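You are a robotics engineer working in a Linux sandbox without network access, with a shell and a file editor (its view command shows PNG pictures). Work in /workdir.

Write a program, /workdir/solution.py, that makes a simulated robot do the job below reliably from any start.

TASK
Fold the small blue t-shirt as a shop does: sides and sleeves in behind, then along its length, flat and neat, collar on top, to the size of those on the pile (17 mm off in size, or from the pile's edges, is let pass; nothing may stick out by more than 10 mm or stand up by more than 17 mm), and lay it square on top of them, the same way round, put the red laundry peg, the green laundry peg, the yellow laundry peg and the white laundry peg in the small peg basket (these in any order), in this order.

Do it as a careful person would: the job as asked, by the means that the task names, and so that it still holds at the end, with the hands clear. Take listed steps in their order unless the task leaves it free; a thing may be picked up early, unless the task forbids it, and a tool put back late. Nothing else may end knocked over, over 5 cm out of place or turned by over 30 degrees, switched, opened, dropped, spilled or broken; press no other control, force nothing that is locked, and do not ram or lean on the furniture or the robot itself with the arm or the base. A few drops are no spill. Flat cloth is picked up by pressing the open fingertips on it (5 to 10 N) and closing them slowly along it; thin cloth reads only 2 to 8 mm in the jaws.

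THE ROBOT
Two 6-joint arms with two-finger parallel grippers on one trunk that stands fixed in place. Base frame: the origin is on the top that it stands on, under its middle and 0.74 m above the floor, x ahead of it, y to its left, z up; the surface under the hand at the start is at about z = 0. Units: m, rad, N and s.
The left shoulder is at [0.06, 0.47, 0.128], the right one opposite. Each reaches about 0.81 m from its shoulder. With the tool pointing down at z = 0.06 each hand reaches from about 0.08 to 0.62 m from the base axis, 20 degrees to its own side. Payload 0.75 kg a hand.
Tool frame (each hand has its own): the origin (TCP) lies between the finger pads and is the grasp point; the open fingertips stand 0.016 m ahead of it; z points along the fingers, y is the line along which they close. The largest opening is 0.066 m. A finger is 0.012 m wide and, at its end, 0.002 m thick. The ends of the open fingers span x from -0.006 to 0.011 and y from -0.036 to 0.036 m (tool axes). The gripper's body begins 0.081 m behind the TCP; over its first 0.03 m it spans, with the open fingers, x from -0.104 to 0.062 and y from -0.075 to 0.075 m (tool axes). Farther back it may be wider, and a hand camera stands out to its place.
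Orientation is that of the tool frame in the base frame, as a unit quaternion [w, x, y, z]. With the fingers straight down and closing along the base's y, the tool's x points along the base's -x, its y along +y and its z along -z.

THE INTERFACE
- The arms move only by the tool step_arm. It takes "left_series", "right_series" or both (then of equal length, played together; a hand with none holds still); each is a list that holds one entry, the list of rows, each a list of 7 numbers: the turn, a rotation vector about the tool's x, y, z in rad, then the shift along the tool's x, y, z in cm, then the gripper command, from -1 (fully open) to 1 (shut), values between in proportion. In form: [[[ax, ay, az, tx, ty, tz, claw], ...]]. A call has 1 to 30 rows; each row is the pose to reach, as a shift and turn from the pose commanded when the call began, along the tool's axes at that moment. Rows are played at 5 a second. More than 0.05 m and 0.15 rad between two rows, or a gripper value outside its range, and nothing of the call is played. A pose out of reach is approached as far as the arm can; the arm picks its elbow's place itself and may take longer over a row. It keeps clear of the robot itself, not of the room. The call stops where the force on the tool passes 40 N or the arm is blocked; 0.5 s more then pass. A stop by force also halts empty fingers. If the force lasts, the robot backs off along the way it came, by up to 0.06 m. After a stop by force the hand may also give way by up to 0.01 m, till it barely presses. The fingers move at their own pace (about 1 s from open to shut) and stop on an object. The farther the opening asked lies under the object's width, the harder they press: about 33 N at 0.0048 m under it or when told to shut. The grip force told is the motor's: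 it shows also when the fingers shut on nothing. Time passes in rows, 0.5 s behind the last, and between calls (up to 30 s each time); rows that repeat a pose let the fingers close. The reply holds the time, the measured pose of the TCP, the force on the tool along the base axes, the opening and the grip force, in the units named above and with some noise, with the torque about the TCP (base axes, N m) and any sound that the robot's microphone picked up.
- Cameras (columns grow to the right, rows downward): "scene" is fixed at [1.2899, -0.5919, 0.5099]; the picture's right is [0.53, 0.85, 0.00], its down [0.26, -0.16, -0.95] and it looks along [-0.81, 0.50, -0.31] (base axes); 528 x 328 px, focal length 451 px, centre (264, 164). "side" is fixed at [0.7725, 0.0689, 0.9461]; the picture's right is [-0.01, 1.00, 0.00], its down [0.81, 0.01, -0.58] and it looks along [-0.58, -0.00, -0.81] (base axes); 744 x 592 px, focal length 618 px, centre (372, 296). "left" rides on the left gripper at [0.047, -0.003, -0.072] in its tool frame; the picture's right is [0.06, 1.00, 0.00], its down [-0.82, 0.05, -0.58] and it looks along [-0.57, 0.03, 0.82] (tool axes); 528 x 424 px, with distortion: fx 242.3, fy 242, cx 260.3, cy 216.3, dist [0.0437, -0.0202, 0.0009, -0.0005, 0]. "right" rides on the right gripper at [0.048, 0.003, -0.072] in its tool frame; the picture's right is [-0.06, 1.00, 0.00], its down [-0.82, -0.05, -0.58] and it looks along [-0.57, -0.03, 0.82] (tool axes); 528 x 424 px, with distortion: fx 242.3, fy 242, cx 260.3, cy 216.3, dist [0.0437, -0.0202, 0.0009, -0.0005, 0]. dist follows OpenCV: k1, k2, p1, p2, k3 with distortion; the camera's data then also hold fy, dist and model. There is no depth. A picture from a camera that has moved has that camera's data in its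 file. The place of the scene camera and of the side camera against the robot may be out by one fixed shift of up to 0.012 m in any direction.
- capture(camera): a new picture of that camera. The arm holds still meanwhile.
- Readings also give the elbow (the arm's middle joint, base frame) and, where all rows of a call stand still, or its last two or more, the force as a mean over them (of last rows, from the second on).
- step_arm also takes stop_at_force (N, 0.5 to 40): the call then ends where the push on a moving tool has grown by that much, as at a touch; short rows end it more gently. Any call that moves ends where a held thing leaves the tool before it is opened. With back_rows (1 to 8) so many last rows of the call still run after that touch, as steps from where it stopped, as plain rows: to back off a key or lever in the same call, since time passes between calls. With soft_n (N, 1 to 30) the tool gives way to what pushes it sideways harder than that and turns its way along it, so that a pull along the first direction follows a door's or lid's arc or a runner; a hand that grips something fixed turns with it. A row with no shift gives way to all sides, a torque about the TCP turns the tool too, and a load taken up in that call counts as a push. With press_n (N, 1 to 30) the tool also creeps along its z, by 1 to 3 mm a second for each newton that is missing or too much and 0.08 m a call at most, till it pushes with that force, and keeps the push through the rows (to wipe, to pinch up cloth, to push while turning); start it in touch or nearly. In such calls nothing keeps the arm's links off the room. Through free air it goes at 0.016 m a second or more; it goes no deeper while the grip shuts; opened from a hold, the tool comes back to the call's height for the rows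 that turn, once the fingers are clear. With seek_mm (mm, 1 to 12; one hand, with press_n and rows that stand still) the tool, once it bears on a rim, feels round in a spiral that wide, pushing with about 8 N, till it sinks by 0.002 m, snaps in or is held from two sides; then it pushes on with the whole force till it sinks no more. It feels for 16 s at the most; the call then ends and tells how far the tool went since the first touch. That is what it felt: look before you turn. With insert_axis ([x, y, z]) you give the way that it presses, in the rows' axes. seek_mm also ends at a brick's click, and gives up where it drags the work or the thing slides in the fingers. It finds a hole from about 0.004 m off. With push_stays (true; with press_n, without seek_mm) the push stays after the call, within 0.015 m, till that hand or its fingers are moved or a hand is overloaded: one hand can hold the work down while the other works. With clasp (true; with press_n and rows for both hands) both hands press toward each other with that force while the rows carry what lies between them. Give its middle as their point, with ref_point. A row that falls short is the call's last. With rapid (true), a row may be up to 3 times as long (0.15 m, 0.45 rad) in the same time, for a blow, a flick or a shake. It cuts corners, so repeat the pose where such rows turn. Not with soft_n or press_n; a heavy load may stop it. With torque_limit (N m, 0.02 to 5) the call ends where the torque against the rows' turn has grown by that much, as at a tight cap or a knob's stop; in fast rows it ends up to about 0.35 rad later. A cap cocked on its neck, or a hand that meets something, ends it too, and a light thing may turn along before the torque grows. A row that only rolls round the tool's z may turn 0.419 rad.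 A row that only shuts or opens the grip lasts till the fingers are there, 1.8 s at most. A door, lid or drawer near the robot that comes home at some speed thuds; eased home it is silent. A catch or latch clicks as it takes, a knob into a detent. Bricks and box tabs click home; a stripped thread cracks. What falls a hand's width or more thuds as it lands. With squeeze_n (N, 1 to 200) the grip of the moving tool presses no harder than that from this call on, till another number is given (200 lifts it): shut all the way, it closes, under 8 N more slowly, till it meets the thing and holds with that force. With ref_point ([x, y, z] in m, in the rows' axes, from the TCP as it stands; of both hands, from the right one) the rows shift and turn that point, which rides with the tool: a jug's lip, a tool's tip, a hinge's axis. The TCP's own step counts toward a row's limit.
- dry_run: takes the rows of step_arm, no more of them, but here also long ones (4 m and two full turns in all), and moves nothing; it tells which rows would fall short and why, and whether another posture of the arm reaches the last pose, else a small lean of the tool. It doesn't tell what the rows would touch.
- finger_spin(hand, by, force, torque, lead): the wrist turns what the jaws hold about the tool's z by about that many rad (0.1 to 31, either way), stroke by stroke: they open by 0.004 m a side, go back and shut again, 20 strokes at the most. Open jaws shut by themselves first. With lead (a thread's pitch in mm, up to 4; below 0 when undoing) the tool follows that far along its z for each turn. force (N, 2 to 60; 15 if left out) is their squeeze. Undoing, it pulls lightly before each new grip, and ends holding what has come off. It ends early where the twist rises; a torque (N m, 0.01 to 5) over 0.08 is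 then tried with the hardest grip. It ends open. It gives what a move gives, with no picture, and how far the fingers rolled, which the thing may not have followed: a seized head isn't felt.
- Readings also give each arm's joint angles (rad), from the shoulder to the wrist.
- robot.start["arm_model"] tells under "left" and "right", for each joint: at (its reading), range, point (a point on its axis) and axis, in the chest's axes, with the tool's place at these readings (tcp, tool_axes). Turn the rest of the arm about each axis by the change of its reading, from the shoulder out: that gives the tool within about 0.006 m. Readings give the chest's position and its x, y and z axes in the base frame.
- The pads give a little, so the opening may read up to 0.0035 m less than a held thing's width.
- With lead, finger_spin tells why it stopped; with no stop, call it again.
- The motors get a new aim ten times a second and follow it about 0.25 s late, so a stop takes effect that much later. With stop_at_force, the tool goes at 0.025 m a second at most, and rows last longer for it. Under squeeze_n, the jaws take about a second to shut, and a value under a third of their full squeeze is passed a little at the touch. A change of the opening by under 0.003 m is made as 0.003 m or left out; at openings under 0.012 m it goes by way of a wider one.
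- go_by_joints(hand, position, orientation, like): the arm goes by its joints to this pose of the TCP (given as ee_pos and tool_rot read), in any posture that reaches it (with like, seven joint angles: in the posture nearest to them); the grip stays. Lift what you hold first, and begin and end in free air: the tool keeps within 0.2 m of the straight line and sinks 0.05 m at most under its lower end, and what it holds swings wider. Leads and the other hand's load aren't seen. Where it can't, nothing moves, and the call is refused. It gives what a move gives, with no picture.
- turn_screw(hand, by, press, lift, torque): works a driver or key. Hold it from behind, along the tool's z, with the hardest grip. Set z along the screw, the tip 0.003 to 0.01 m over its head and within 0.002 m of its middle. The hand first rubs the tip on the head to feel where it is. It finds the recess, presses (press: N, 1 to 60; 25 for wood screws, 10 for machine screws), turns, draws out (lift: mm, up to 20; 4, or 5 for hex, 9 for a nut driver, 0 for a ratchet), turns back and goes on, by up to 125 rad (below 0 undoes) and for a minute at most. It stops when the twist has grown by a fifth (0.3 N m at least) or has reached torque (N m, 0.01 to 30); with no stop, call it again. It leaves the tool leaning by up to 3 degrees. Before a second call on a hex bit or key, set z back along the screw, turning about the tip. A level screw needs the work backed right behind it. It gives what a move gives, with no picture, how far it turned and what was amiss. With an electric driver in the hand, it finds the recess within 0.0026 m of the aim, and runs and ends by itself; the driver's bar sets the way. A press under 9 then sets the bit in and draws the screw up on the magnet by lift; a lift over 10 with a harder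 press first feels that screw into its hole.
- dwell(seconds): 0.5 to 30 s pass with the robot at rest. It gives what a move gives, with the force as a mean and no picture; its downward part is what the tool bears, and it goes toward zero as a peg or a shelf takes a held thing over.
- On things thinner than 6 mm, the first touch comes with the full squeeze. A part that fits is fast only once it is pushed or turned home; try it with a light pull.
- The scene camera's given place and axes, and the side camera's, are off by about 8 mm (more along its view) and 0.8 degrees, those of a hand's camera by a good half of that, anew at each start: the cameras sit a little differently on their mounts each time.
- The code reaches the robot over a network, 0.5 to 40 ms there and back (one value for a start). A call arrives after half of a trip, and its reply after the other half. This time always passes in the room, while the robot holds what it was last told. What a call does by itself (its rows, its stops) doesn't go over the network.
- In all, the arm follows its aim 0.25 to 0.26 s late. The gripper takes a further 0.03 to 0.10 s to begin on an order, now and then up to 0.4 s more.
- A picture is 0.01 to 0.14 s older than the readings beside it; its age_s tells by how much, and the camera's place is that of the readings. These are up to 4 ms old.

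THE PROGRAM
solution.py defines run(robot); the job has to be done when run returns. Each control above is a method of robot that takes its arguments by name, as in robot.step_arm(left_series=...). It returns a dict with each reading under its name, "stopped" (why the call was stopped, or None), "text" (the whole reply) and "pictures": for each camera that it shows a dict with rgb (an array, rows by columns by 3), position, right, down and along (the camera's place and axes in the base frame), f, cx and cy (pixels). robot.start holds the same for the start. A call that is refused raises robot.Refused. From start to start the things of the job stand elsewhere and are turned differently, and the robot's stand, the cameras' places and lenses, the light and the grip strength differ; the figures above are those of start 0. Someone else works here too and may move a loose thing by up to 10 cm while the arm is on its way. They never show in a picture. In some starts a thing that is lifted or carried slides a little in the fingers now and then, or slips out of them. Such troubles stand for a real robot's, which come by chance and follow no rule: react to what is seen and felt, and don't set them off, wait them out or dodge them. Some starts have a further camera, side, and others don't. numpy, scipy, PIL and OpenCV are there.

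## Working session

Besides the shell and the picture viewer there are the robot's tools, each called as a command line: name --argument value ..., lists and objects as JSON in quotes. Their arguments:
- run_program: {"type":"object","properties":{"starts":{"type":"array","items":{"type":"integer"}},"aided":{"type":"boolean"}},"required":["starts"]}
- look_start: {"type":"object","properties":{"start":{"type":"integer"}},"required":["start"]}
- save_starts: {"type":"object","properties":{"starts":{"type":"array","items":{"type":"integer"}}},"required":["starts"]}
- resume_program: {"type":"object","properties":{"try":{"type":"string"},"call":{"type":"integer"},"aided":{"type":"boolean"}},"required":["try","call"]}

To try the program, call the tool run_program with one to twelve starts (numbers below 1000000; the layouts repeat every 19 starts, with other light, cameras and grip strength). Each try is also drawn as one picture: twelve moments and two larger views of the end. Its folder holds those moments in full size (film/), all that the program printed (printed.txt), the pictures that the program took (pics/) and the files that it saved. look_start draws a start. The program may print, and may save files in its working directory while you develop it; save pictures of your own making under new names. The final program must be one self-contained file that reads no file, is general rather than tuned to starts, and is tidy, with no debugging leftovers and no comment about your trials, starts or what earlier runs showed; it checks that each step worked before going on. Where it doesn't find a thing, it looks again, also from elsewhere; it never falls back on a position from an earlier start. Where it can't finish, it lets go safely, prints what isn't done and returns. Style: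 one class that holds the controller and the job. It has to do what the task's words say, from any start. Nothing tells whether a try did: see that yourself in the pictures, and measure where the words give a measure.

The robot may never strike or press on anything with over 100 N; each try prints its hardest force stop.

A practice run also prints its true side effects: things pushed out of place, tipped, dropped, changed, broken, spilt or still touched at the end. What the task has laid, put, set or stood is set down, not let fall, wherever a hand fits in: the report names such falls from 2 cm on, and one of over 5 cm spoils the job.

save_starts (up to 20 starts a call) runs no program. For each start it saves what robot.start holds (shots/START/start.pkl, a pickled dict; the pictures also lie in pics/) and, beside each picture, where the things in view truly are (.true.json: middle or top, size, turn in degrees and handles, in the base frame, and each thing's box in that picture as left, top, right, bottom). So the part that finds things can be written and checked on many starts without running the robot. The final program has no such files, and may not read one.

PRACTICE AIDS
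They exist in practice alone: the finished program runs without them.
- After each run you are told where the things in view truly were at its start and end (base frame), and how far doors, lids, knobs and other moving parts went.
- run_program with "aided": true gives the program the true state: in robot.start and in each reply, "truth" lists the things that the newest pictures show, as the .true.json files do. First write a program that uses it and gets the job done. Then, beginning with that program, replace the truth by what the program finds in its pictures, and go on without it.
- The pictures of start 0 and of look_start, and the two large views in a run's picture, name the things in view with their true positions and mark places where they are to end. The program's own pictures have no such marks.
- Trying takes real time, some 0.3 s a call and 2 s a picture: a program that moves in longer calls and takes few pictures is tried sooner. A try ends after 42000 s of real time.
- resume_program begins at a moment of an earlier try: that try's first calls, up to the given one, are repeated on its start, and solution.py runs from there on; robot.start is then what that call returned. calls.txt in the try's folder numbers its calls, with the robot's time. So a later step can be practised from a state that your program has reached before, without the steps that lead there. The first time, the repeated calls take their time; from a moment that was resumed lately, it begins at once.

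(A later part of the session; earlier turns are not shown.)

run_program --starts '[74,75,76,77,78,79,80,81,82,83,84,85]' --aided true

```text
start 74: the program ran to its end; ended at 463 s after 347 calls; force stops 0; side effects: ww pile was pushed out of place; picture: runs/025_start74/film.png
truly, at the start (base frame, m): small blue t-shirt middle [0.274, 0.116, 0.033], its own corners (two of the hem, then the upper outer ends) [[0.281, 0.05, 0.002], [0.295, 0.08, 0.001], [0.244, 0.184, 0.001], [0.314, 0.042, 0.001]], the middle of its top edge [0.247, 0.066, 0.03], 21% lying open; red laundry peg middle [0.403, -0.404, 0.008], turned -75.0 degrees; small peg basket top [0.182, -0.211, 0.006], turned -104.0 degrees; green laundry peg middle [0.405, -0.317, 0.008], turned -138.0 degrees; yellow laundry peg middle [0.437, -0.183, 0.008], turned -147.0 degrees; white laundry peg middle [0.232, -0.041, 0.008], turned -24.0 degrees; folded yellow t-shirt middle [0.336, 0.581, 0.031], turned 108.0 degrees; folded cream t-shirt middle [0.327, 0.57, 0.01], turned 106.0 degrees; small peg basket middle [0.182, -0.211, 0.027], turned 76.0 degrees
truly, at the end (base frame, m): small blue t-shirt middle [0.191, 0.001, 0.012], its own corners (two of the hem, then the upper outer ends) [[0.115, -0.033, 0.006], [0.121, 0.047, 0.008], [0.193, 0.069, 0.01], [0.143, 0.053, 0.023]], the middle of its top edge [0.074, 0.012, 0.002], 29% lying open; red laundry peg middle [0.228, -0.475, 0.008], turned -89.0 degrees; green laundry peg middle [0.265, -0.475, 0.008], turned 89.0 degrees; yellow laundry peg middle [0.3, -0.475, 0.008], turned 90.0 degrees; white laundry peg middle [0.335, -0.48, 0.008], turned 89.0 degrees; folded yellow t-shirt middle [0.432, 0.001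, 0.031], turned 91.0 degrees; folded cream t-shirt middle [0.416, -0.002, 0.01], turned 91.0 degrees
make_roo tip ends side fold fold_sec turn_str fold_len smooth !locate_pile:the pile is not in full view !locate_pile:the pile is not in full view !locate_pile:the pile is not in full view !locate_pile:the pile is not in full view t=462.5 real=1924

start 75: the program ran to its end; ended at 512 s after 394 calls; force stops 0; side effects: ww pile was pushed out of place; picture: runs/025_start75/film.png
truly, at the start (base frame, m): small blue t-shirt middle [0.306, 0.066, 0.033], its own corners (two of the hem, then the upper outer ends) [[0.323, 0.002, 0.002], [0.332, 0.034, 0.001], [0.265, 0.129, 0.001], [0.356, 0.0, 0.001]], the middle of its top edge [0.287, 0.013, 0.03], 21% lying open; red laundry peg middle [0.353, -0.501, 0.008], turned 73.0 degrees; small peg basket top [0.147, -0.229, 0.006], turned -125.0 degrees; green laundry peg middle [0.381, -0.283, 0.008], turned 172.0 degrees; yellow laundry peg middle [0.461, -0.333, 0.008], turned -110.0 degrees; white laundry peg middle [0.381, -0.109, 0.008], turned -6.0 degrees; folded yellow t-shirt middle [0.264, 0.312, 0.031], turned 79.0 degrees; folded cream t-shirt middle [0.254, 0.314, 0.01], turned 76.0 degrees; small peg basket middle [0.147, -0.229, 0.027], turned 55.0 degrees
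truly, at the end (base frame, m): small blue t-shirt middle [0.196, -0.006, 0.012], its own corners (two of the hem, then the upper outer ends) [[0.11, -0.056, 0.007], [0.122, 0.058, 0.011], [0.176, -0.045, 0.008], [0.148, 0.03, 0.016]], the middle of its top edge [0.08, 0.002, 0.002], 30% lying open; red laundry peg middle [0.353, -0.501, 0.008], turned 73.0 degrees; small peg basket top [-0.08, -0.219, 0.006], turned -115.0 degrees; green laundry peg middle [0.27, -0.475, 0.008], turned 90.0 degrees; yellow laundry peg middle [0.236, -0.473, 0.008], turned 89.0 degrees; white laundry peg middle [0.307, -0.475, 0.008], turned -90.0 degrees; folded yellow t-shirt middle [0.447, 0.001, 0.031], turned 91.0 degrees; folded cream t-shirt middle [0.434, -0.002, 0.01], turned 91.0 degrees
make_roo tip ends side !pinch:the fingers are empty side side hem fold !pinch:the move ended early (out of reach) fold fold_sec turn_str fold_len smooth !locate_pile:the pile is not in full view !locate_pile:the pile is not in full view !locate_pile:the pile is not in full view !locate_pile:the pile is not in full view t=511.7 real=2185

start 76: the program ran to its end; ended at 682 s after 451 calls; force stops 0; side effects: ww pile was pushed out of place; picture: runs/025_start76/film.png
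truly, at the start (base frame, m): small blue t-shirt middle [0.311, 0.153, 0.033], its own corners (two of the hem, then the upper outer ends) [[0.331, 0.09, 0.002], [0.338, 0.123, 0.001], [0.267, 0.213, 0.001], [0.365, 0.09, 0.001]], the middle of its top edge [0.294, 0.099, 0.03], 21% lying open; red laundry peg middle [0.371, -0.389, 0.008], turned 164.0 degrees; small peg basket top [0.159, -0.218, 0.006], turned -94.0 degrees; green laundry peg middle [0.336, -0.3, 0.008], turned -18.0 degrees; yellow laundry peg middle [0.319, -0.204, 0.008], turned -151.0 degrees; white laundry peg middle [0.436, -0.054, 0.008], turned 111.0 degrees; small peg basket middle [0.159, -0.218, 0.027], turned 86.0 degrees
truly, at the end (base frame, m): small blue t-shirt middle [0.196, -0.004, 0.013], its own corners (two of the hem, then the upper outer ends) [[0.125, -0.046, 0.007], [0.126, 0.014, 0.01], [0.211, 0.037, 0.009], [0.143, 0.039, 0.023]], the middle of its top edge [0.074, 0.01, 0.002], 29% lying open; red laundry peg middle [0.371, -0.389, 0.008], turned 164.0 degrees; small peg basket top [-0.082, -0.204, 0.006], turned -96.0 degrees; green laundry peg middle [0.243, -0.473, 0.008], turned -90.0 degrees; yellow laundry peg middle [0.278, -0.472, 0.008], turned 90.0 degrees; white laundry peg middle [0.313, -0.472, 0.008], turned -89.0 degrees; folded yellow t-shirt middle [0.451, -0.001, 0.031], turned 92.0 degrees; folded cream t-shirt middle [0.436, -0.005, 0.01], turned 92.0 degrees
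make_roo tip tip ends tip ends side hem fold tip ends !pinch:the fingers are empty ends side fold !pinch:the move ended early (stopped in row 1 (left hand): the held thing left the tool; the commanded pose is now the measured one) side fold fold_sec turn_str fold_len smooth !locate_pile:the pile is not in full view !locate_pile:the pile is not in full view !locate_pile:the pile is not in full view !locate_pile:the pile is not in full view t=682.2 real=2976

start 77: the program ran to its end; ended at 756 s after 443 calls; force stops 0; side effects: none; picture: runs/025_start77/film.png
truly, at the start (base frame, m): small blue t-shirt middle [0.305, 0.146, 0.033], its own corners (two of the hem, then the upper outer ends) [[0.278, 0.086, 0.002], [0.305, 0.105, 0.001], [0.313, 0.22, 0.001], [0.302, 0.063, 0.001]], the middle of its top edge [0.257, 0.117, 0.03], 20% lying open; red laundry peg middle [0.445, -0.387, 0.008], turned -99.0 degrees; small peg basket top [0.25, -0.341, 0.006], turned -93.0 degrees; green laundry peg middle [0.278, -0.211, 0.008], turned -173.0 degrees; yellow laundry peg middle [0.457, -0.208, 0.008], turned 3.0 degrees; white laundry peg middle [0.322, -0.077, 0.008], turned -86.0 degrees; small peg basket middle [0.25, -0.341, 0.027], turned 87.0 degrees
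truly, at the end (base frame, m): small blue t-shirt middle [0.261, 0.036, 0.004], its own corners (two of the hem, then the upper outer ends) [[0.095, -0.143, 0.002], [0.333, -0.175, 0.008], [0.509, 0.059, 0.007], [0.052, 0.182, 0.009]], the middle of its top edge [0.306, 0.225, 0.002], 89% lying open; red laundry peg middle [0.235, -0.475, 0.008], turned 89.0 degrees; small peg basket top [-0.086, -0.195, 0.006], turned -106.0 degrees; green laundry peg middle [0.271, -0.474, 0.008], turned 89.0 degrees; yellow laundry peg middle [0.307, -0.474, 0.008], turned -92.0 degrees; white laundry peg middle [0.342, -0.472, 0.008], turned 91.0 degrees; small peg basket middle [-0.086, -0.195, 0.027], turned 74.0 degrees; folded cream t-shirt middle [0.307, 0.426, 0.01], turned 89.0 degrees; folded yellow t-shirt middle [0.317, 0.43, 0.031], turned 91.0 degrees
make_roo tip ends side hem fold tip ends hem side tip ends side side side tip ends hem fold tip ends side !spread_shirt:the shirt does not come flat t=755.5 real=3354

start 78: the program ran to its end; ended at 428 s after 311 calls; force stops 0; side effects: ww pile was pushed out of place; picture: runs/025_start78/film.png
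truly, at the start (base frame, m): small blue t-shirt middle [0.247, 0.202, 0.033], its own corners (two of the hem, then the upper outer ends) [[0.261, 0.137, 0.002], [0.271, 0.169, 0.001], [0.209, 0.266, 0.001], [0.294, 0.133, 0.001]], the middle of its top edge [0.225, 0.15, 0.03], 21% lying open; red laundry peg middle [0.335, -0.279, 0.008], turned -86.0 degrees; small peg basket top [0.127, -0.208, 0.006], turned -119.0 degrees; green laundry peg middle [0.438, -0.296, 0.008], turned 90.0 degrees; yellow laundry peg middle [0.416, -0.207, 0.008], turned 164.0 degrees; white laundry peg middle [0.352, -0.095, 0.008], turned 177.0 degrees; folded yellow t-shirt middle [0.307, 0.543, 0.031], turned 60.0 degrees; folded cream t-shirt middle [0.298, 0.54, 0.01], turned 57.0 degrees; small peg basket middle [0.127, -0.208, 0.027], turned 61.0 degrees
truly, at the end (base frame, m): small blue t-shirt middle [0.196, 0.007, 0.014], its own corners (two of the hem, then the upper outer ends) [[0.114, -0.034, 0.004], [0.123, 0.049, 0.01], [0.173, 0.077, 0.009], [0.158, 0.064, 0.021]], the middle of its top edge [0.086, -0.001, 0.002], 27% lying open; red laundry peg middle [0.287, -0.471, 0.008], turned 91.0 degrees; small peg basket top [-0.06, -0.222, 0.006], turned -105.0 degrees; green laundry peg middle [0.252, -0.474, 0.008], turned -88.0 degrees; yellow laundry peg middle [0.322, -0.47, 0.008], turned 90.0 degrees; white laundry peg middle [0.36, -0.468, 0.008], turned 88.0 degrees; folded yellow t-shirt middle [0.439, 0.012, 0.031], turned 92.0 degrees; folded cream t-shirt middle [0.429, 0.008, 0.01], turned 92.0 degrees
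make_roo tip ends side fold fold_sec turn_str fold_len smooth !locate_pile:the pile is not in full view !locate_pile:the pile is not in full view !locate_pile:the pile is not in full view !locate_pile:the pile is not in full view t=427.9 real=1537

start 79: the program ran to its end; ended at 442 s after 323 calls; force stops 0; side effects: ww pile was pushed out of place; picture: runs/025_start79/film.png
truly, at the start (base frame, m): small blue t-shirt middle [0.346, 0.126, 0.033], its own corners (two of the hem, then the upper outer ends) [[0.372, 0.065, 0.002], [0.376, 0.098, 0.001], [0.297, 0.182, 0.001], [0.405, 0.067, 0.001]], the middle of its top edge [0.335, 0.071, 0.03], 21% lying open; red laundry peg middle [0.318, -0.419, 0.008], turned 63.0 degrees; small peg basket top [0.205, -0.214, 0.006], turned -111.0 degrees; green laundry peg middle [0.4, -0.315, 0.008], turned 82.0 degrees; yellow laundry peg middle [0.394, -0.218, 0.008], turned 173.0 degrees; white laundry peg middle [0.403, -0.15, 0.008], turned -53.0 degrees; folded yellow t-shirt middle [0.359, 0.476, 0.031], turned 100.0 degrees; folded cream t-shirt middle [0.348, 0.464, 0.01], turned 97.0 degrees; small peg basket middle [0.205, -0.214, 0.027], turned 69.0 degrees
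truly, at the end (base frame, m): small blue t-shirt middle [0.192, 0.002, 0.013], its own corners (two of the hem, then the upper outer ends) [[0.119, -0.028, 0.004], [0.129, 0.047, 0.01], [0.191, 0.033, 0.008], [0.133, 0.038, 0.02]], the middle of its top edge [0.07, 0.005, 0.002], 29% lying open; red laundry peg middle [0.318, -0.419, 0.008], turned 63.0 degrees; small peg basket top [-0.075, -0.221, 0.006], turned -107.0 degrees; green laundry peg middle [0.239, -0.48, 0.008], turned -90.0 degrees; yellow laundry peg middle [0.345, -0.48, 0.008], turned 89.0 degrees; white laundry peg middle [0.381, -0.483, 0.008], turned 87.0 degrees; folded yellow t-shirt middle [0.441, 0.007, 0.031], turned 91.0 degrees; folded cream t-shirt middle [0.427, 0.006, 0.01], turned 89.0 degrees
make_roo tip tip ends side fold tip !pinch:the fingers are empty fold_sec turn_str fold_len smooth !locate_pile:the pile is not in full view !locate_pile:the pile is not in full view !locate_pile:the pile is not in full view !locate_pile:the pile is not in full view t=442.4 real=1725

start 80: the program ran to its end; ended at 619 s after 444 calls; force stops 0; side effects: ww pile was pushed out of place; picture: runs/025_start80/film.png
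truly, at the start (base frame, m): small blue t-shirt middle [0.237, 0.077, 0.033], its own corners (two of the hem, then the upper outer ends) [[0.242, 0.011, 0.002], [0.257, 0.041, 0.001], [0.209, 0.146, 0.001], [0.274, 0.003, 0.001]], the middle of its top edge [0.208, 0.028, 0.03], 21% lying open; red laundry peg middle [0.413, -0.315, 0.008], turned -35.0 degrees; small peg basket top [0.163, -0.274, 0.006], turned -90.0 degrees; green laundry peg middle [0.445, -0.25, 0.008], turned -179.0 degrees; yellow laundry peg middle [0.312, -0.277, 0.008], turned 157.0 degrees; white laundry peg middle [0.407, -0.107, 0.008], turned 53.0 degrees; small peg basket middle [0.163, -0.274, 0.027], turned 90.0 degrees
truly, at the end (base frame, m): small blue t-shirt middle [0.189, 0.005, 0.01], its own corners (two of the hem, then the upper outer ends) [[0.118, -0.037, 0.004], [0.133, 0.045, 0.009], [0.126, -0.024, 0.007], [0.154, 0.072, 0.014]], the middle of its top edge [0.066, -0.01, 0.003], 29% lying open; red laundry peg middle [0.243, -0.475, 0.008], turned -91.0 degrees; small peg basket top [-0.083, -0.21, 0.006], turned -91.0 degrees; green laundry peg middle [0.313, -0.475, 0.008], turned 89.0 degrees; yellow laundry peg middle [0.279, -0.471, 0.008], turned 91.0 degrees; white laundry peg middle [0.35, -0.473, 0.008], turned -88.0 degrees; folded yellow t-shirt middle [0.451, 0.013, 0.031], turned 92.0 degrees; folded cream t-shirt middle [0.438, 0.009, 0.01], turned 92.0 degrees
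make_roo tip ends side !lay_out:the fingers are empty tip ends side side hem !pinch:the fingers are empty hem fold fold_sec turn_str fold_len smooth !locate_pile:the pile is not in full view !locate_pile:the pile is not in full view !locate_pile:the pile is not in full view !locate_pile:the pile is not in full view t=619.2 real=2719

start 81: the program ran to its end; ended at 661 s after 471 calls; force stops 0; side effects: ww pile was pushed out of place; picture: runs/025_start81/film.png
truly, at the start (base frame, m): small blue t-shirt middle [0.328, 0.038, 0.033], its own corners (two of the hem, then the upper outer ends) [[0.343, -0.027, 0.002], [0.353, 0.005, 0.001], [0.29, 0.102, 0.001], [0.376, -0.031, 0.001]], the middle of its top edge [0.307, -0.015, 0.03], 21% lying open; red laundry peg middle [0.331, -0.476, 0.008], turned -37.0 degrees; small peg basket top [0.107, -0.212, 0.006], turned -65.0 degrees; green laundry peg middle [0.42, -0.399, 0.008], turned 154.0 degrees; yellow laundry peg middle [0.277, -0.331, 0.008], turned -86.0 degrees; white laundry peg middle [0.415, -0.293, 0.008], turned 114.0 degrees; folded yellow t-shirt middle [0.303, 0.367, 0.031], turned 90.0 degrees; folded cream t-shirt middle [0.293, 0.364, 0.01], turned 87.0 degrees; small peg basket middle [0.107, -0.212, 0.027], turned 115.0 degrees
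truly, at the end (base frame, m): small blue t-shirt middle [0.196, 0.003, 0.013], its own corners (two of the hem, then the upper outer ends) [[0.118, -0.056, 0.009], [0.12, 0.031, 0.007], [0.142, -0.04, 0.021], [0.222, -0.032, 0.012]], the middle of its top edge [0.08, -0.004, 0.002], 30% lying open; red laundry peg middle [0.331, -0.476, 0.008], turned -37.0 degrees; small peg basket top [-0.078, -0.201, 0.006], turned -69.0 degrees; green laundry peg middle [0.42, -0.399, 0.008], turned 154.0 degrees; yellow laundry peg middle [0.245, -0.472, 0.008], turned 89.0 degrees; white laundry peg middle [0.397, -0.469, 0.008], turned -90.0 degrees; folded yellow t-shirt middle [0.442, 0.013, 0.031], turned 92.0 degrees; folded cream t-shirt middle [0.428, 0.009, 0.01], turned 92.0 degrees
make_roo tip ends tip tip ends side !pinch:the fingers are empty side side tip !pinch:the fingers are empty tip ends hem fold side fold fold_sec turn_str fold_len smooth !locate_pile:the pile is not in full view !locate_pile:the pile is not in full view !locate_pile:the pile is not in full view !locate_pile:the pile is not in full view t=660.6 real=2880

start 82: the program ran to its end; ended at 429 s after 299 calls; force stops 0; side effects: ww pile was pushed out of place; picture: runs/025_start82/film.png
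truly, at the start (base frame, m): small blue t-shirt middle [0.294, 0.206, 0.033], its own corners (two of the hem, then the upper outer ends) [[0.309, 0.141, 0.002], [0.319, 0.173, 0.001], [0.256, 0.27, 0.001], [0.342, 0.137, 0.001]], the middle of its top edge [0.273, 0.153, 0.031], 21% lying open; red laundry peg middle [0.392, -0.358, 0.008], turned 178.0 degrees; small peg basket top [0.207, -0.194, 0.006], turned -74.0 degrees; green laundry peg middle [0.435, -0.269, 0.008], turned -174.0 degrees; yellow laundry peg middle [0.433, -0.178, 0.008], turned -12.0 degrees; white laundry peg middle [0.424, 0.032, 0.008], turned -179.0 degrees; small peg basket middle [0.207, -0.194, 0.027], turned 106.0 degrees
truly, at the end (base frame, m): small blue t-shirt middle [0.194, 0.004, 0.013], its own corners (two of the hem, then the upper outer ends) [[0.115, -0.023, 0.011], [0.13, 0.042, 0.005], [0.127, -0.025, 0.017], [0.208, -0.065, 0.01]], the middle of its top edge [0.077, -0.005, 0.002], 29% lying open; red laundry peg middle [0.238, -0.474, 0.008], turned 91.0 degrees; small peg basket top [-0.076, -0.212, 0.006], turned -70.0 degrees; green laundry peg middle [0.274, -0.476, 0.008], turned 89.0 degrees; yellow laundry peg middle [0.309, -0.474, 0.008], turned -90.0 degrees; white laundry peg middle [0.346, -0.475, 0.008], turned -91.0 degrees; folded yellow t-shirt middle [0.258, 0.253, 0.031], turned 66.0 degrees; folded cream t-shirt middle [0.25, 0.253, 0.01], turned 66.0 degrees
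make_roo tip ends hem fold fold_sec turn_str fold_len smooth !push_pile:the pile's side is out of reach !push_pile:the pile's side is out of reach !push_pile:the pile's side is out of reach !push_pile:the pile's side is out of reach t=429.0 real=2031

start 83: the program ran to its end; ended at 728 s after 419 calls; force stops 0; side effects: none; picture: runs/025_start83/film.png
truly, at the start (base frame, m): small blue t-shirt middle [0.302, 0.192, 0.033], its own corners (two of the hem, then the upper outer ends) [[0.31, 0.127, 0.002], [0.323, 0.157, 0.001], [0.27, 0.26, 0.001], [0.342, 0.12, 0.001]], the middle of its top edge [0.275, 0.142, 0.031], 20% lying open; red laundry peg middle [0.283, -0.188, 0.008], turned -127.0 degrees; small peg basket top [0.135, -0.188, 0.006], turned -95.0 degrees; green laundry peg middle [0.424, -0.253, 0.008], turned 171.0 degrees; yellow laundry peg middle [0.457, -0.17, 0.008], turned 161.0 degrees; white laundry peg middle [0.418, 0.057, 0.008], turned -70.0 degrees; small peg basket middle [0.135, -0.188, 0.027], turned 85.0 degrees; folded yellow t-shirt middle [0.337, 0.403, 0.031], turned 89.0 degrees; folded cream t-shirt middle [0.327, 0.401, 0.01], turned 86.0 degrees
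truly, at the end (base frame, m): small blue t-shirt middle [0.251, -0.111, 0.016], its own corners (two of the hem, then the upper outer ends) [[0.107, 0.037, 0.002], [0.239, -0.021, 0.044], [0.395, -0.328, 0.013], [0.236, 0.075, 0.008]], the middle of its top edge [0.325, -0.12, 0.002], 39% lying open; red laundry peg middle [0.279, -0.472, 0.008], turned 91.0 degrees; small peg basket top [-0.081, -0.194, 0.006], turned -99.0 degrees; green laundry peg middle [0.244, -0.474, 0.008], turned 90.0 degrees; yellow laundry peg middle [0.313, -0.474, 0.008], turned 89.0 degrees; white laundry peg middle [0.346, -0.473, 0.008], turned 87.0 degrees; folded yellow t-shirt middle [0.337, 0.403, 0.031], turned 88.0 degrees; folded cream t-shirt middle [0.327, 0.401, 0.01], turned 86.0 degrees
make_roo tip ends side side hem fold tip ends !pinch:the fingers are empty ends tip ends tip ends hem tip ends hem hem hem tip ends tip !spread_shirt:the shirt does not come flat t=728.0 real=3175

start 84: the program ran to its end; ended at 459 s after 324 calls; force stops 0; side effects: ww pile was pushed out of place; ww tee is still touched; picture: runs/025_start84/film.png
truly, at the start (base frame, m): small blue t-shirt middle [0.199, 0.111, 0.033], its own corners (two of the hem, then the upper outer ends) [[0.196, 0.044, 0.002], [0.214, 0.072, 0.001], [0.181, 0.183, 0.001], [0.226, 0.032, 0.001]], the middle of its top edge [0.164, 0.066, 0.03], 21% lying open; red laundry peg middle [0.253, -0.361, 0.008], turned 163.0 degrees; small peg basket top [0.082, -0.247, 0.006], turned -100.0 degrees; green laundry peg middle [0.292, -0.22, 0.008], turned 157.0 degrees; yellow laundry peg middle [0.419, -0.056, 0.008], turned -94.0 degrees; white laundry peg middle [0.298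, -0.025, 0.008], turned -98.0 degrees; small peg basket middle [0.082, -0.247, 0.027], turned 80.0 degrees; folded yellow t-shirt middle [0.299, 0.395, 0.031], turned 87.0 degrees; folded cream t-shirt middle [0.289, 0.395, 0.01], turned 84.0 degrees
truly, at the end (base frame, m): small blue t-shirt middle [0.175, 0.005, 0.012], its own corners (two of the hem, then the upper outer ends) [[0.105, -0.026, 0.009], [0.112, 0.042, 0.006], [0.136, -0.028, 0.014], [0.159, 0.024, 0.005]], the middle of its top edge [0.051, -0.015, 0.002], 30% lying open; red laundry peg middle [0.236, -0.473, 0.008], turned 90.0 degrees; small peg basket top [-0.088, -0.201, 0.006], turned -106.0 degrees; green laundry peg middle [0.27, -0.477, 0.008], turned 90.0 degrees; yellow laundry peg middle [0.306, -0.474, 0.008], turned 90.0 degrees; white laundry peg middle [0.341, -0.474, 0.008], turned 91.0 degrees; folded yellow t-shirt middle [0.42, 0.017, 0.031], turned 92.0 degrees; folded cream t-shirt middle [0.407, 0.013, 0.01], turned 92.0 degrees
make_roo tip ends hem fold fold_sec turn_str fold_len smooth !locate_pile:the pile is not in full view !locate_pile:the pile is not in full view !locate_pile:the pile is not in full view !locate_pile:the pile is not in full view t=458.9 real=2504

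start 85: the program ran to its end; ended at 689 s after 421 calls; force stops 0; side effects: none; picture: runs/025_start85/film.png
truly, at the start (base frame, m): small blue t-shirt middle [0.337, 0.1, 0.033], its own corners (two of the hem, then the upper outer ends) [[0.356, 0.036, 0.002], [0.364, 0.068, 0.001], [0.295, 0.161, 0.001], [0.389, 0.034, 0.001]], the middle of its top edge [0.319, 0.046, 0.031], 21% lying open; red laundry peg middle [0.473, -0.392, 0.008], turned 24.0 degrees; small peg basket top [0.215, -0.223, 0.006], turned -52.0 degrees; green laundry peg middle [0.413, -0.299, 0.008], turned 178.0 degrees; yellow laundry peg middle [0.394, -0.145, 0.008], turned -72.0 degrees; white laundry peg middle [0.47, -0.069, 0.008], turned 77.0 degrees; small peg basket middle [0.215, -0.223, 0.027], turned 128.0 degrees
truly, at the end (base frame, m): small blue t-shirt middle [0.177, 0.023, 0.009], its own corners (two of the hem, then the upper outer ends) [[0.107, -0.198, 0.002], [0.281, -0.143, 0.002], [0.324, 0.128, 0.009], [0.242, 0.072, 0.032]], the middle of its top edge [0.096, 0.229, 0.019], 59% lying open; red laundry peg middle [0.473, -0.392, 0.008], turned 24.0 degrees; small peg basket top [-0.08, -0.217, 0.006], turned -46.0 degrees; green laundry peg middle [0.241, -0.471, 0.008], turned 90.0 degrees; yellow laundry peg middle [0.274, -0.47, 0.008], turned 90.0 degrees; white laundry peg middle [0.311, -0.474, 0.008], turned -87.0 degrees; small peg basket middle [-0.08, -0.217, 0.027], turned 134.0 degrees
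make_roo tip tip ends hem fold tip ends hem hem hem tip ends !pinch:the fingers are empty ends tip ends tip ends !pinch:the fingers are empty ends tip ends tip ends !spread_shirt:the shirt does not come flat t=688.8 real=3231
```

```bash
cd /workdir; ls runs | tail -13; cat dev/parts/d_job.py
```

```text
023_start61
025_start74
025_start75
025_start76
025_start77
025_start78
025_start79
025_start80
025_start81
025_start82
025_start83
025_start84
025_start85
    # ------------------------------------------------------ basket and pegs

    def locate_basket(self):
        """Look at the basket where it was last seen, and search for it if it is not there."""
        for search in (self.basket is None, True):
            if search:
                views = self.survey() + [self.peek(RIGHT, spot, 0.28) for spot in (np.array([0.2, -0.25]), BASKET_PARK)]
                self.stand_by(LEFT)
                self.basket = find_basket(mosaic(views, BASKET_TOP), self.table)
            if self.basket is not None:
                view = self.peek(RIGHT, self.basket, 0.24)
                middle = find_basket(mosaic([view], BASKET_TOP), near(self.basket, 0.03))
                if middle is not None:
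                    self.basket = middle
                    return view
        raise Hitch("the basket is not in view")

    def move_basket(self, goal):
        """Carry the basket by its rim, just above the table and without turning it."""
        self.locate_basket()
        if goal is BASKET_PARK and self.basket_home is None:
            self.basket_home = self.basket
        outward = direction(20)
        rot = tool(110, -20 * outward)
        grip, place = (at(middle + 0.078 * outward, 0.028) for middle in (self.basket, goal))
        self.travel({RIGHT: (grip + at(0.03 * outward, 0.1), rot, 0.045)}, hold=0)
        self.follow({RIGHT: (grip,)}, {RIGHT: (None, None, 0)}, speed=0.025, hold=1)
        self.check_grip(RIGHT)
        self.note_miss([RIGHT])
        lift, lane = 0.014 * UP, at(BASKET_LANE + 0.078 * outward, 0.028)
        way = [lane] if (grip[0] - lane[0]) * (place[0] - lane[0]) < 0 else []
        self.follow(*({RIGHT: (p + lift, rot)} for p in (grip, *way, place)), speed=0.03, trimmed=True)
        self.check_grip(RIGHT)
        self.follow({RIGHT: (place,), "rows": 2}, {RIGHT: (None, None, 0.04)},
                    {RIGHT: (place + at(0.02 * outward, 0.08),)}, trimmed=True)
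        self.basket = goal
        self.locate_basket()
        if np.linalg.norm(self.basket - goal) > 0.025:
            raise Hitch("the basket is not where it should be")

    def locate_pegs(self, colours):
        """The pegs' places and headings, from more viewpoints until all are found."""
        views, pegs = self.survey(), {}
        self.stand_by(LEFT)
        for spot in (None, (0.35, -0.3), (0.3, -0.05), (0.1, -0.2), (0.38, -0.47)):
            if spot:
                views = [self.peek(RIGHT, np.array(spot), 0.28)]
            picture = mosaic(views, PEG_TOP)
            region = self.table & (MAP_Y < 0.25) & ~near((0, 0), 0.07) & ~grown(is_yellow(picture) & (MAP_Y > 0.15), 0.02)
            for colour in colours:
                pegs[colour] = pegs.get(colour) or find_peg(picture, colour, region)
            if all(pegs.values()):
                return pegs
        raise Hitch("not all pegs are in view")

    def pick_peg(self, colour, spot, angle):
        """Take a peg that was last seen at a spot; tells its heading in the fingers."""
        own = bearing(RIGHT, spot)
        view = self.peek(RIGHT, spot, 0.13, own + wrap(angle - own, 180))
        found = find_peg(mosaic([view], PEG_TOP), colour, near(spot, 0.06))
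        if not found:
            raise Hitch(f"the {colour} peg is no longer there")
        spot, angle = found
        p, rot = peg_pose(spot, angle)
        self.follow({RIGHT: (p + 0.03 * UP, rot, 0.036)}, hold=1)
        self.note_miss([RIGHT])
        self.follow({RIGHT: (p,), "speed": 0.015}, {RIGHT: (None, None, 0)}, {RIGHT: (p + 0.022 * UP,), "rows": 2}, trimmed=True)
        if not 0.006 < self.width(RIGHT) < 0.026:
            raise Hitch(f"the {colour} peg is not in the fingers")
        return angle

    def set_peg_down(self, held, spot, angle, floor, over):
        """Carry the held peg at the height `over` and lay it on a floor at a spot and heading."""
        p, rot = self.aim[RIGHT]
        place, turned = at(spot, p[2] - 0.02 + floor), turned_to(spot, rot, angle - held)
        self.follow({RIGHT: (at(p, over),)}, {RIGHT: (at(spot, over), turned)}, speed=0.04, hold=1)
        self.check_grip(RIGHT)
        self.note_miss([RIGHT])
        self.follow({RIGHT: (place,), "speed": 0.02}, {RIGHT: (None,)}, {RIGHT: (None, None, self.width(RIGHT) + 0.012)},
                    {RIGHT: (at(spot, 0.09),)}, trimmed=True)

    def clear_pegs(self):
        """Lay the pegs aside that lie where the shirt is to be spread."""
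        for _ in range(3):
            pegs = self.locate_pegs(PEG_COLOURS)
            in_the_way = [c for c in sorted(pegs, key=lambda c: pegs[c][0][1]) if bar(*pegs[c])[:, 1].max() > PEG_LIMIT]
            if not in_the_way:
                return
            for colour in in_the_way:
                place = free_place([bar(*peg) for c, peg in pegs.items() if c != colour], self.front)
                self.set_peg_down(self.pick_peg(colour, *pegs[colour]), *place, floor=0, over=0.028)
                pegs[colour] = place
        raise Hitch("pegs are still in the way")

    def stow_pegs(self):
        outside = [c for c in PEG_COLOURS if c not in self.stowed]
        pegs = self.locate_pegs(outside)
        self.locate_basket()
        for colour in outside:
            spot = self.basket + (0.024 * (list(PEG_COLOURS).index(colour) - 1.5), 0)
            self.set_peg_down(self.pick_peg(colour, *pegs[colour]), spot, 90, floor=BASKET_FLOOR, over=0.07)
            picture = mosaic([self.locate_basket()], PEG_TOP + BASKET_FLOOR)
            if not find_peg(picture, colour, near(self.basket, 0.06), WICKER):
                raise Hitch(f"the {colour} peg is not in the basket")
            self.stowed.append(colour)

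    def make_room(self):
        self.attempt(self.locate_pile)
        self.middle_y = min(0, corners(self.pile, PILE_SIZE)[:, 1].min() - 0.25)
        self.attempt(self.move_basket, BASKET_PARK)
        self.attempt(self.clear_pegs)

    # ------------------------------------------------------------- the pile

    def locate_pile(self, test=is_yellow):
        """The pile's frame: its first axis runs from the collar to the fold."""
        spot, angle = (np.array([0.3, 0.42]), 0) if self.pile is None else (self.pile[2], heading(self.pile[0]))
        self.stand_by(RIGHT)
        for height in (0.30, 0.36, 0.30, 0.36):
            mask = silhouette([self.peek(LEFT, spot, height)], PILE_EDGE, test, near(spot, 0.25))
            if mask.any():
                frame = box_of(points_of(mask), angle)[0]
                if 0.03 < area(mask) < 0.06 and np.linalg.norm(frame[2] - spot) < 0.04:
                    self.pile = frame
                    return
                spot = frame[2]
        raise Hitch("the pile is not in full view")

    def push_pile(self, goal, way):
        """Slide the pile toward a goal with the open fingertips low against its side."""
        frames, point = push_plan(self.pile, goal, way)
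        options = [(hand, pushing_poses(hand, frames, point, way, flip)) for hand in HANDS for flip in (0, 180)]
        hand, poses = max(options, key=lambda option: len(option[1]))
        if len(poses) < 3:
            raise Hitch("the pile's side is out of reach")
        self.travel({h: (poses[0][0] + 0.11 * UP, poses[0][1], FULL_OPENING) if h == hand else viewpoint(h, *STAND_BY) for h in HANDS}, hold=0)
        self.follow({hand: (poses[0][0] + 0.012 * UP,)}, hold=1)
        self.note_miss([hand])
        self.pile = frames[len(poses) - 2]
        self.follow(*({hand: pose} for pose in poses), speed=0.016, hold=1, trimmed=True)
        back = -0.02 * way @ self.pile[:2]
        self.follow(self.moved([hand], at(back, 0.004)), self.moved([hand], at(1.5 * back, 0.11)), trimmed=True)

    def move_pile(self, goal, leeway, test=is_yellow):
        """Push the pile till it is within `leeway` of a goal, along it and across it."""
        for _ in range(7):
            self.locate_pile(test)
            miss = local(goal, self.pile[2])
            if (abs(miss) < leeway).all():
                return
            axis = int(abs(miss[1]) >= leeway[1])
            self.push_pile(goal, -np.sign(miss[axis]) * np.eye(2)[axis])
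        raise Hitch("the pile does not come to its place")

    # ---------------------------------------------------- spreading the shirt

    def see_shirt(self, z=0.004):
        views = self.survey()
        mask = silhouette(views, z, is_blue, self.table & (MAP_X[:, None] > -0.1))
        if area(mask) < 0.01:
            views += [self.peek(h, np.array([0.25, 0.3 * SIDE[h]]), 0.3) for h in HANDS]
            mask = silhouette(views[2:], z, is_blue, self.table)
        if area(mask) < 0.01:
            raise Hitch("the shirt is not in view")
        return views, mask

    def grip_at(self, hand, spot, side, leeway, turn=0):
        """A grip for `pinch` that leaves the wrist room for a turn, or None where none fits."""
        fingers = spot + np.outer([-0.3, 1], 0.03 * side)
        if fingers[:, 0].max() > self.front - 0.004 or (abs(local(self.pile, fingers)) < PILE_SIZE / 2 + 0.015).all(1).any():
            return None
        own = bearing(hand, spot)
        yaw = own + wrap(heading(side) + 90 - own + turn / 2, 180) - turn / 2
        pose = level_pose(hand, spot, yaw, leeway) or level_pose(hand, spot, yaw + 180, leeway)
        return pose and (*pose, side)

    def hold_at(self, spots, sides, turn):
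        """Grips for both hands at two spots that lie side by side along y after a turn, or None."""
        order = np.argsort([-rotated(spot, turn)[1] for spot in spots])
        grips = {h: self.grip_at(h, spots[i], sides[i], 55, turn) for h, i in zip(HANDS, order)}
        return grips if abs(turn) < 105 and all(grips.values()) else None

    def end_hold(self, points):
        """A hold at the two ends of cloth that lies drawn out: grips, span and shift, or None."""
        frame, size = box_of(points, 90)
        tips, sides = np.array([tip_toward(points, way) for way in (frame[0], -frame[0])]).transpose(1, 0, 2)
        spots = tips - (BITE + self.deeper) * sides
        grips = size[0] > 0.38 and self.hold_at(spots, sides, wrap(90 - heading(spots[0] - spots[1])))
        return grips and (grips, min(np.linalg.norm(spots[0] - spots[1]) + 0.015, 0.465 - 2 * self.deeper), 0)

    def corner_holds(self, frame, misses, points, face_up):
        """The holds at the hem or at a side whose corners lie free, best first:
        whether the shirt would end print down, the hold's kind, and the hold."""
        options, middle, bite = [], on(frame, SHIRT_LENGTH / 2, 0), BITE + self.deeper
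        for marks, tips, sides in free_corners(frame, misses, points):
            spots, line = tips - bite * sides, unit(tips[0] - tips[1])
            span = np.linalg.norm(marks[0] - marks[1]) - bite * (sides[0] - sides[1]) @ line
            for turn in wrap(np.array([90, -90]) - heading(line)):
                grips, inward = self.hold_at(spots, sides, turn), rotated(middle - spots.mean(0), turn)
                if grips:
                    options.append(((inward[0] < 0) == face_up, "side" if marks[1, 0] else "hem", (grips, span, -inward[1]), abs(turn)))
        return [option[:3] for option in sorted(options, key=lambda option: (option[0], option[1], option[3]))]

    hem_sweep = False

    def fold_line_hold(self, frame, outs):
        """A hold on the fold line of one of these sides. Laid out by it, the shirt
        turns over, and that side comes to lie on what was its underside."""
        for out in sorted(outs, key=lambda v: -v[0]):
            along = np.array([0.022 if self.hem_sweep else 0.028, 0.39])
            spots, turn = on(frame, along, np.zeros(2)) + FOLD_LINE * out, -heading(out)
            grips = self.hold_at(spots, (-frame[0] if self.hem_sweep else 0.5 * out, 0.5 * out), turn)
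            if grips:
                grips = {h: (p, rot, side * (side @ side > 0.5)) for h, (p, rot, side) in grips.items()}
                return grips, along[1] - along[0] + 0.004, -0.015 * rotated(frame[0], turn)[1]
        return None

    def lay_out(self, span, shift, end, top):
        """Lift the cloth by both grips, hang it beyond the table's front edge and draw it in over
        that edge, which smooths it. The grips end `span` apart at x = `end`, `shift` off the middle."""
        left, right = (self.aim[h][0][:2] for h in HANDS)
        start, angle, y = (left + right) / 2, 90 + wrap(heading(left - right) - 90), max(self.middle_y + shift, -0.085)
        twist = {h: attitude(self.aim[h][1])[0] - angle for h in HANDS}

        def both(xy, z, lean=0, share=1):
            line = angle + share * (90 - angle)
            return {h: easy_pose(h, at(xy + SIDE[h] * span / 2 * direction(line), z), line + twist[h], (lean, 0)) for h in HANDS}

        hang, out = np.array([0.42, y]), np.array([self.front + 0.07, y])
        self.follow(*(both(start + f * (hang - start), z, 0, share)
                      for f, z, share in ((0.05, 0.12, 0.05), (0.3, 0.28, 0.4), (0.65, top - 0.03, 0.72), (1, top, 1))))
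        self.check_grip(*HANDS)
        self.follow(both(out - (0.01, 0), top - 0.01), {**both(out, top - 0.03), "rows": 3}, both(out, 0.25), both(out, 0.10),
                    both(out - (0.09, 0), 0.04, 20), both((end + 0.045, y), 0.025, 28), both((end, y), 0.007, 33))
        self.check_grip(*HANDS)
        self.release(HANDS, np.array([-1.0, 0]))

    def hang_out(self, points):
        """Lift the cloth by one tip and lay it down at full length."""
        long = box_of(points, 90)[1][0] > 0.3
        for hand, end in ((RIGHT, (0.385, -0.315)), (LEFT, (0.30, -0.15))):
            for turn in (0, -30, 30, -60, 60, 180):
                tip, side = tip_toward(points, direction(turn + (100 if long else -90)))
                grip = self.grip_at(hand, tip - (BITE + self.deeper) * side, side, 60)
                if grip:
                    self.stand_by(LEFT if hand == RIGHT else RIGHT)
                    self.pinch({hand: grip})
                    top, yaw = np.array([0.19, 0.10]), attitude(grip[1])[0]
                    roll = wrap(yaw - bearing(hand, grip[0]))
                    way = [at(grip[0], 0.15), at((grip[0][:2] + top) / 2, 0.38), at(top, 0.51), at(top, 0.51),
                           *(at(top + f * (end - top), z) for f, z in ((0.15, 0.44), (0.5, 0.24), (0.85, 0.05), (1, 0.012)))]
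                    self.follow(*({hand: easy_pose(hand, p, bearing(hand, p) + roll)} for p in way))
                    self.check_grip(hand)
                    return self.release([hand], unit(end - top))
        raise Hitch("no tip of the cloth is within reach")

    def next_hold(self, mask, face_up, history):
        """The kind of hold that brings the shirt on from how it lies, and the hold; None if it has to be hung anew."""
        points, options = points_of(mask), []
        if area(mask) > 0.075:
            frame, misses = fit_outline(mask, OUTLINE, BODY, self.front)
            flat = agreement(misses, BODY) > 0.84 and area(mask) > 0.128
            if flat or "tip" in history[-4:]:
                options = [(kind, hold) for down, kind, hold in self.corner_holds(frame, misses, points, face_up) if not (flat and down)]
            if flat:
                options.insert(0 if face_up else len(options), ("fold", self.fold_line_hold(frame, (frame[1], -frame[1]))))
        if history[-1] == "tip":
            options.append(("ends", self.end_hold(points)))
        return next((option for option in options if option[1]), ("tip", None))

    def spread_shirt(self):
        """Work the shirt flat, till it lies print down with its first side folded in."""
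        history = [None]
        for _ in range(MOST_MOVES):
            views, mask = self.see_shirt()
            face_up = len(print_on(views, mask, 0.004)) > 60
            frame = half_folded(mask, self.front) if history[-1] == "fold" else None
            if frame is not None and not face_up:
                return
            hold = frame is not None and self.fold_line_hold(frame, [frame[1]])
            kind, hold = ("fold", hold) if hold else self.next_hold(mask, face_up, history)
            try:
                if kind == "tip":
                    self.hang_out(points_of(mask))
                elif kind == "fold":
                    self.pinch(hold[0], 0.038 if self.hem_sweep else 0.052)
                    self.lay_out(*hold[1:], min(0.125, self.front - 0.355), 0.38)
                else:
                    self.pinch(hold[0])
                    self.lay_out(*hold[1:], 0.082, 0.39 if kind == "ends" else 0.46)
                history.append(kind)
            except Hitch as hitch:
                print(f"spread_shirt: {hitch}")
                self.let_go()
        raise Spoilt("the shirt does not come flat")

    # ------------------------------------------------------ folding the shirt

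    def fold_second_side(self):
        """Carry the hem corner and the sleeve of the open side over the back."""
        mask = self.see_shirt()[1]
        points, frame = points_of(mask), half_folded(mask, self.front)
        if frame is None:
            raise Spoilt("the first side is not folded flat")
        self.collar, out, bite = frame[0], frame[1], BITE + self.deeper
        folded = np.median([local(frame, edge_toward(points, on(frame, s, 0), -out))[1] for s in np.linspace(0.04, 0.36, 9)])
        crease = folded + PACKET_SIZE[1] - FOLD_BULGE
        hem = edge_toward(points, on(frame, 0.02, 0.13), -frame[0])
        sleeve = tip_toward(points[local(frame, points)[:, 0] > 0.28], out)[0]
        spots = sorted([edge_toward(points, hem + 0.016 * frame[0], out) - bite * out, sleeve - bite * out], key=lambda xy: -xy[1])
        grips = {h: self.grip_at(h, spot, out, 20) for h, spot in zip(HANDS, spots)}
        if not all(grips.values()):
            raise Spoilt("the open side is out of reach")
        self.pinch(grips)

        def swung(angle, lean, rise=0.0, slack=0.0):
            step = {}
            for h, spot in zip(HANDS, spots):
                radius, (cos, sin) = local(frame, spot)[1] - crease, direction(angle)
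                p = at(spot + (radius * (cos - 1) + slack) * out, 0.008 + rise + 0.85 * radius * sin)
                step[h] = easy_pose(h, p, attitude(grips[h][1])[0], lean * out)
            return step

        self.follow(swung(30, 0, slack=-0.005), swung(60, 5, slack=-0.005), swung(90, 12), swung(120, 22),
                    swung(150, 32, 0.004, 0.005), swung(180, 38, 0.008, 0.008), speed=0.03, trimmed=True)
        self.check_grip(*HANDS)
        self.release(HANDS, -out)

    def see_strip(self):
        """The frame of the shirt with both sides folded in, and its points."""
        points = points_of(self.see_shirt(0.008)[1])
        frame, size = box_of(points, heading(self.collar))
        if not (0.39 < size[0] < 0.46 and abs(size[1] - PILE_SIZE[1]) < 0.022):
            raise Spoilt("the sides are not folded in neatly")
        self.collar = frame[0]
        hem = np.median([edge_toward(points, on(frame, 0, t), -frame[0]) @ frame[0] for t in (-0.06, -0.04, 0.04, 0.06)])
        frame[2] += (hem - frame[2] @ frame[0]) * frame[0]
        return frame, points

    def turn_strip(self):
        """Press on both ends of the half-folded shirt and slide it round till its hem lies at the mast."""
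        goal = np.array([np.clip(self.front - 0.455, 0.054, 0.075), 0])
        for _ in range(4):
            frame, points = self.see_strip()
            turn = -heading(frame[0])
            if abs(turn) < 6 and (abs(frame[2] - goal) < (0.012, 0.018)).all():
                return frame
            spots = on(frame, np.array(TURN_GRIPS), np.zeros(2))
            hands = (RIGHT, LEFT) if frame[0][1] > 0 else (LEFT, RIGHT)
            grips = {h: self.grip_at(h, spot, 0.4 * frame[1], 40, turn) for h, spot in zip(hands, spots)}
            if not all(grips.values()):
                raise Spoilt("the folded shirt is out of reach")
            self.touch_down({h: grip[:2] for h, grip in grips.items()}, 0.024, 6)
            start, end = spots.mean(0), goal + (np.mean(TURN_GRIPS), 0)
            steps = []
            for f in np.linspace(0.1, 1, 10):
                middle = start + (end - start) * (min(1, 1.6 * f), f * f) + (0.02 * np.sin(np.pi * f) * abs(turn) / 90, 0)
                steps.append({h: easy_pose(h, at(middle + rotated(spot - start, f * turn), self.aim[h][0][2]), attitude(grips[h][1])[0] + f * turn)
                              for h, spot in zip(hands, spots)})
            self.collar = direction(heading(frame[0]) + turn / 2)
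            self.follow(*steps, speed=0.02, trimmed=True, press_n=4)
            self.collar = direction(0)
            self.follow(self.moved(HANDS, 0.09 * UP), trimmed=True)
            for h in HANDS:
                self.resync(h)
        raise Hitch("the shirt does not lie straight")

    def fold_length(self):
        """Carry the shoulders over onto the hem."""
        frame = self.attempt(self.turn_strip)
        angle = heading(frame[0])

        def both(s, z, lean=0, t=0.07):
            tip = Rot.from_rotvec(-lean * at(direction(angle + 90), 0), degrees=True)
            return {h: (at(on(frame, s, t * SIDE[h]), z), tip * tool(angle - 90 * SIDE[h], 28 * direction(angle - 90 * SIDE[h]))) for h in HANDS}

        held = min(SHOULDER_GRIP, self.front - 0.03 - frame[2][0])
        self.travel(both(0.33, 0.2, t=0.13), hold=0)
        self.pinch({h: (p, rot, np.zeros(2)) for h, (p, rot) in both(held, 0).items()}, 0.036)
        pulled = held + np.clip(self.front - 0.362, 0.104, 0.122) - frame[2][0]
        end = pulled - 2 * held + 2 * SHIRT_LENGTH - 2 * PACKET_SIZE[0] - LENGTH_SLACK
        last = np.interp(on(frame, end, 0)[0], (0.09, 0.11, 0.16), (18, 25, 38))
        arc = ((0.065, 0.08, 0.4), (0.22, 0.12, 0.65), (0.475, 0.13, 0.9), (0.755, 0.10, 1), (0.91, 0.06, 1), (1, 0.028, 1))
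        self.follow({**both(pulled, 0.035, 8), "speed": 0.025}, *(both(pulled + f * (end - pulled), z, share * last) for f, z, share in arc),
                    speed=0.03, trimmed=True)
        self.check_grip(*HANDS)
        self.follow(self.moved(HANDS, 0.002 * UP, 0.022), {**both(end - 0.022, 0.05, last, 0.082), "rows": 2},
                    both(end - 0.022, 0.12, last, 0.12), both(0.16, 0.22, 10, 0.2), trimmed=True)
        self.collar = -frame[0]

    def see_packet(self, spot, floor=0.0):
        """The folded shirt's frame, with its first axis from the collar to the fold, its size, and its bumps."""
        views = self.inspect(spot, floor)
        mask = silhouette(views, floor + 0.015, is_blue, near(spot, 0.2))
        if area(mask) < 0.02:
            raise Spoilt("the folded shirt is not where it was laid")
        frame, size = box_of(points_of(mask), heading(-self.collar))
        if (abs(size - PILE_SIZE) > 0.025).any():
            raise Spoilt("the folded shirt is not of the pile's size")
        self.collar = -frame[0]
        heights = np.where(grown(mask, -0.012), relief(views, spot, floor), np.nan)
        return frame, size, heights

    def smooth(self, spot, floor=0.0):
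        """Press down what stands up on the folded shirt; tells its frame and size."""
        for left in reversed(range(3)):
            frame, size, heights = self.see_packet(spot, floor)
            spot, limit = frame[2], np.nanmedian(heights) + 0.009
            if not left or np.nanmax(heights) < limit:
                return frame, size
            for _ in range(3):
                if np.nanmax(heights) > limit:
                    bump = points_of(largest(heights > np.nanmax(heights) - 0.002)).mean(0)
                    self.touch_down({LEFT: easy_pose(LEFT, at(bump, floor + 0.012), heading(frame[0]) - 90)}, 0.024, 8)
                    self.follow({LEFT: (None,)}, hold=2, trimmed=True)
                    self.follow(self.moved([LEFT], 0.07 * UP), trimmed=True)
                    heights[near(bump, 0.035)] = np.nan

    # ----------------------------------------------------- stacking the shirt

    def fetch_pile(self, frame, size):
        """Push the pile round in front of the folded shirt, where both hands reach it."""
        if self.pile_home is None:
            self.locate_pile()
            self.pile_home = self.pile
        nearest = on(frame, size[0] / 2, 0)[0] + PILE_SIZE[0] / 2 + 0.02
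        x = np.clip(self.front - 0.075, nearest, nearest + 0.01)
        if self.pile[2][1] > 0.1:
            self.move_pile(frame_of((x, 0.235), 0), (0.008, 0.03))
        self.move_pile(frame_of((x, frame[2][1]), 0), (0.03, 0.014))

    def return_pile(self):
        if self.pile[2][1] < 0.2:
            self.move_pile(frame_of((0.33, 0.25), 0), (0.08, 0.04), is_cloth)
        self.move_pile(self.pile_home, (0.02, 0.02), is_cloth)

    def lay_on_pile(self, frame, size):
        """Scoop up both sides of the folded shirt near its fold, and draw it up onto the pile."""
        cos, sin = direction(SCOOP_LEAN)

        def jaws(frame, opening, z, shut=False):
            t, step = size[1] / 2 - SCOOP + opening / 2 * cos, {}
            for h in HANDS:
                p = at(on(frame, size[0] / 2 - SCOOP_INSET, SIDE[h] * t), z + opening / 2 * sin + felt.get(h, 0))
                step[h] = (p, tool(heading(frame[0]), -SCOOP_LEAN * SIDE[h] * frame[1]), 0 if shut else opening)
            return step

        felt = {}
        self.touch_down({h: pose[:2] for h, pose in jaws(frame, 0.064, 0).items()}, 0.064, 5)
        felt = {h: self.aim[h][0][2] - pose[0][2] for h, pose in jaws(frame, 0.064, 0).items()}
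        self.follow({**jaws(frame, 0.014, 0), "rows": 6, "ramp": True}, jaws(frame, 0.008, 0.001, True),
                    {**jaws(frame, 0.008, 0.02, True), "rows": 2}, trimmed=True)
        self.check_grip(*HANDS)
        felt = {}
        shares, heights = zip((0, 0.07), (0.12, 0.105), (0.3, 0.115), (0.5, 0.115), (0.7, 0.10), (0.85, 0.08), (0.95, 0.065))
        way = steady_turn(frame, self.pile[2] - frame[2], wrap(heading(self.pile[0]) - heading(frame[0])), shares)
        self.follow(*(jaws(f, 0.008, z, True) for f, z in zip(way, heights)), speed=0.018, hold=1, trimmed=True)
        self.check_grip(*HANDS)
        self.note_miss(HANDS)
        self.follow({**jaws(self.pile, 0.008, PILE_TOP + 0.005, True), "rows": 2}, jaws(self.pile, 0.016, PILE_TOP + 0.005),
                    {**jaws(self.pile, 0.064, PILE_TOP + 0.005), "rows": 5, "ramp": True}, trimmed=True)
        self.follow({h: (self.aim[h][0] + at(0.02 * SIDE[h] * self.pile[1], 0.09),) for h in HANDS}, trimmed=True)
        self.collar = -self.pile[0]

    def stack_shirt(self):
        frame, size = self.smooth(np.array([0.175, 0]))
        self.attempt(self.fetch_pile, frame, size)
        self.lay_on_pile(*self.see_packet(frame[2])[:2])
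        self.see_packet(self.pile[2], PILE_TOP)
        self.attempt(self.return_pile)
        self.smooth(self.pile[2], PILE_TOP)

    def fold_shirt(self):
        self.spread_shirt()
        for step in (self.fold_second_side, self.fold_length):
            self.attempt(step)

    def do_job(self):
        steps = [("the arms are not calibrated", lambda: self.attempt(self.calibrate, tries=2)),
                 ("the table is not cleared", self.make_room),
                 ("the shirt is not folded and laid on the pile", lambda: self.attempt(self.fold_shirt, tries=1)),
                 ("the basket is not back in its place", lambda: self.attempt(self.move_basket, self.basket_home)),
                 ("the pegs are not in the basket", lambda: self.attempt(self.stow_pegs, tries=6))]
        for _, step in steps:
            step()


def run(robot):
    ShirtFolder(robot).do_job()
```

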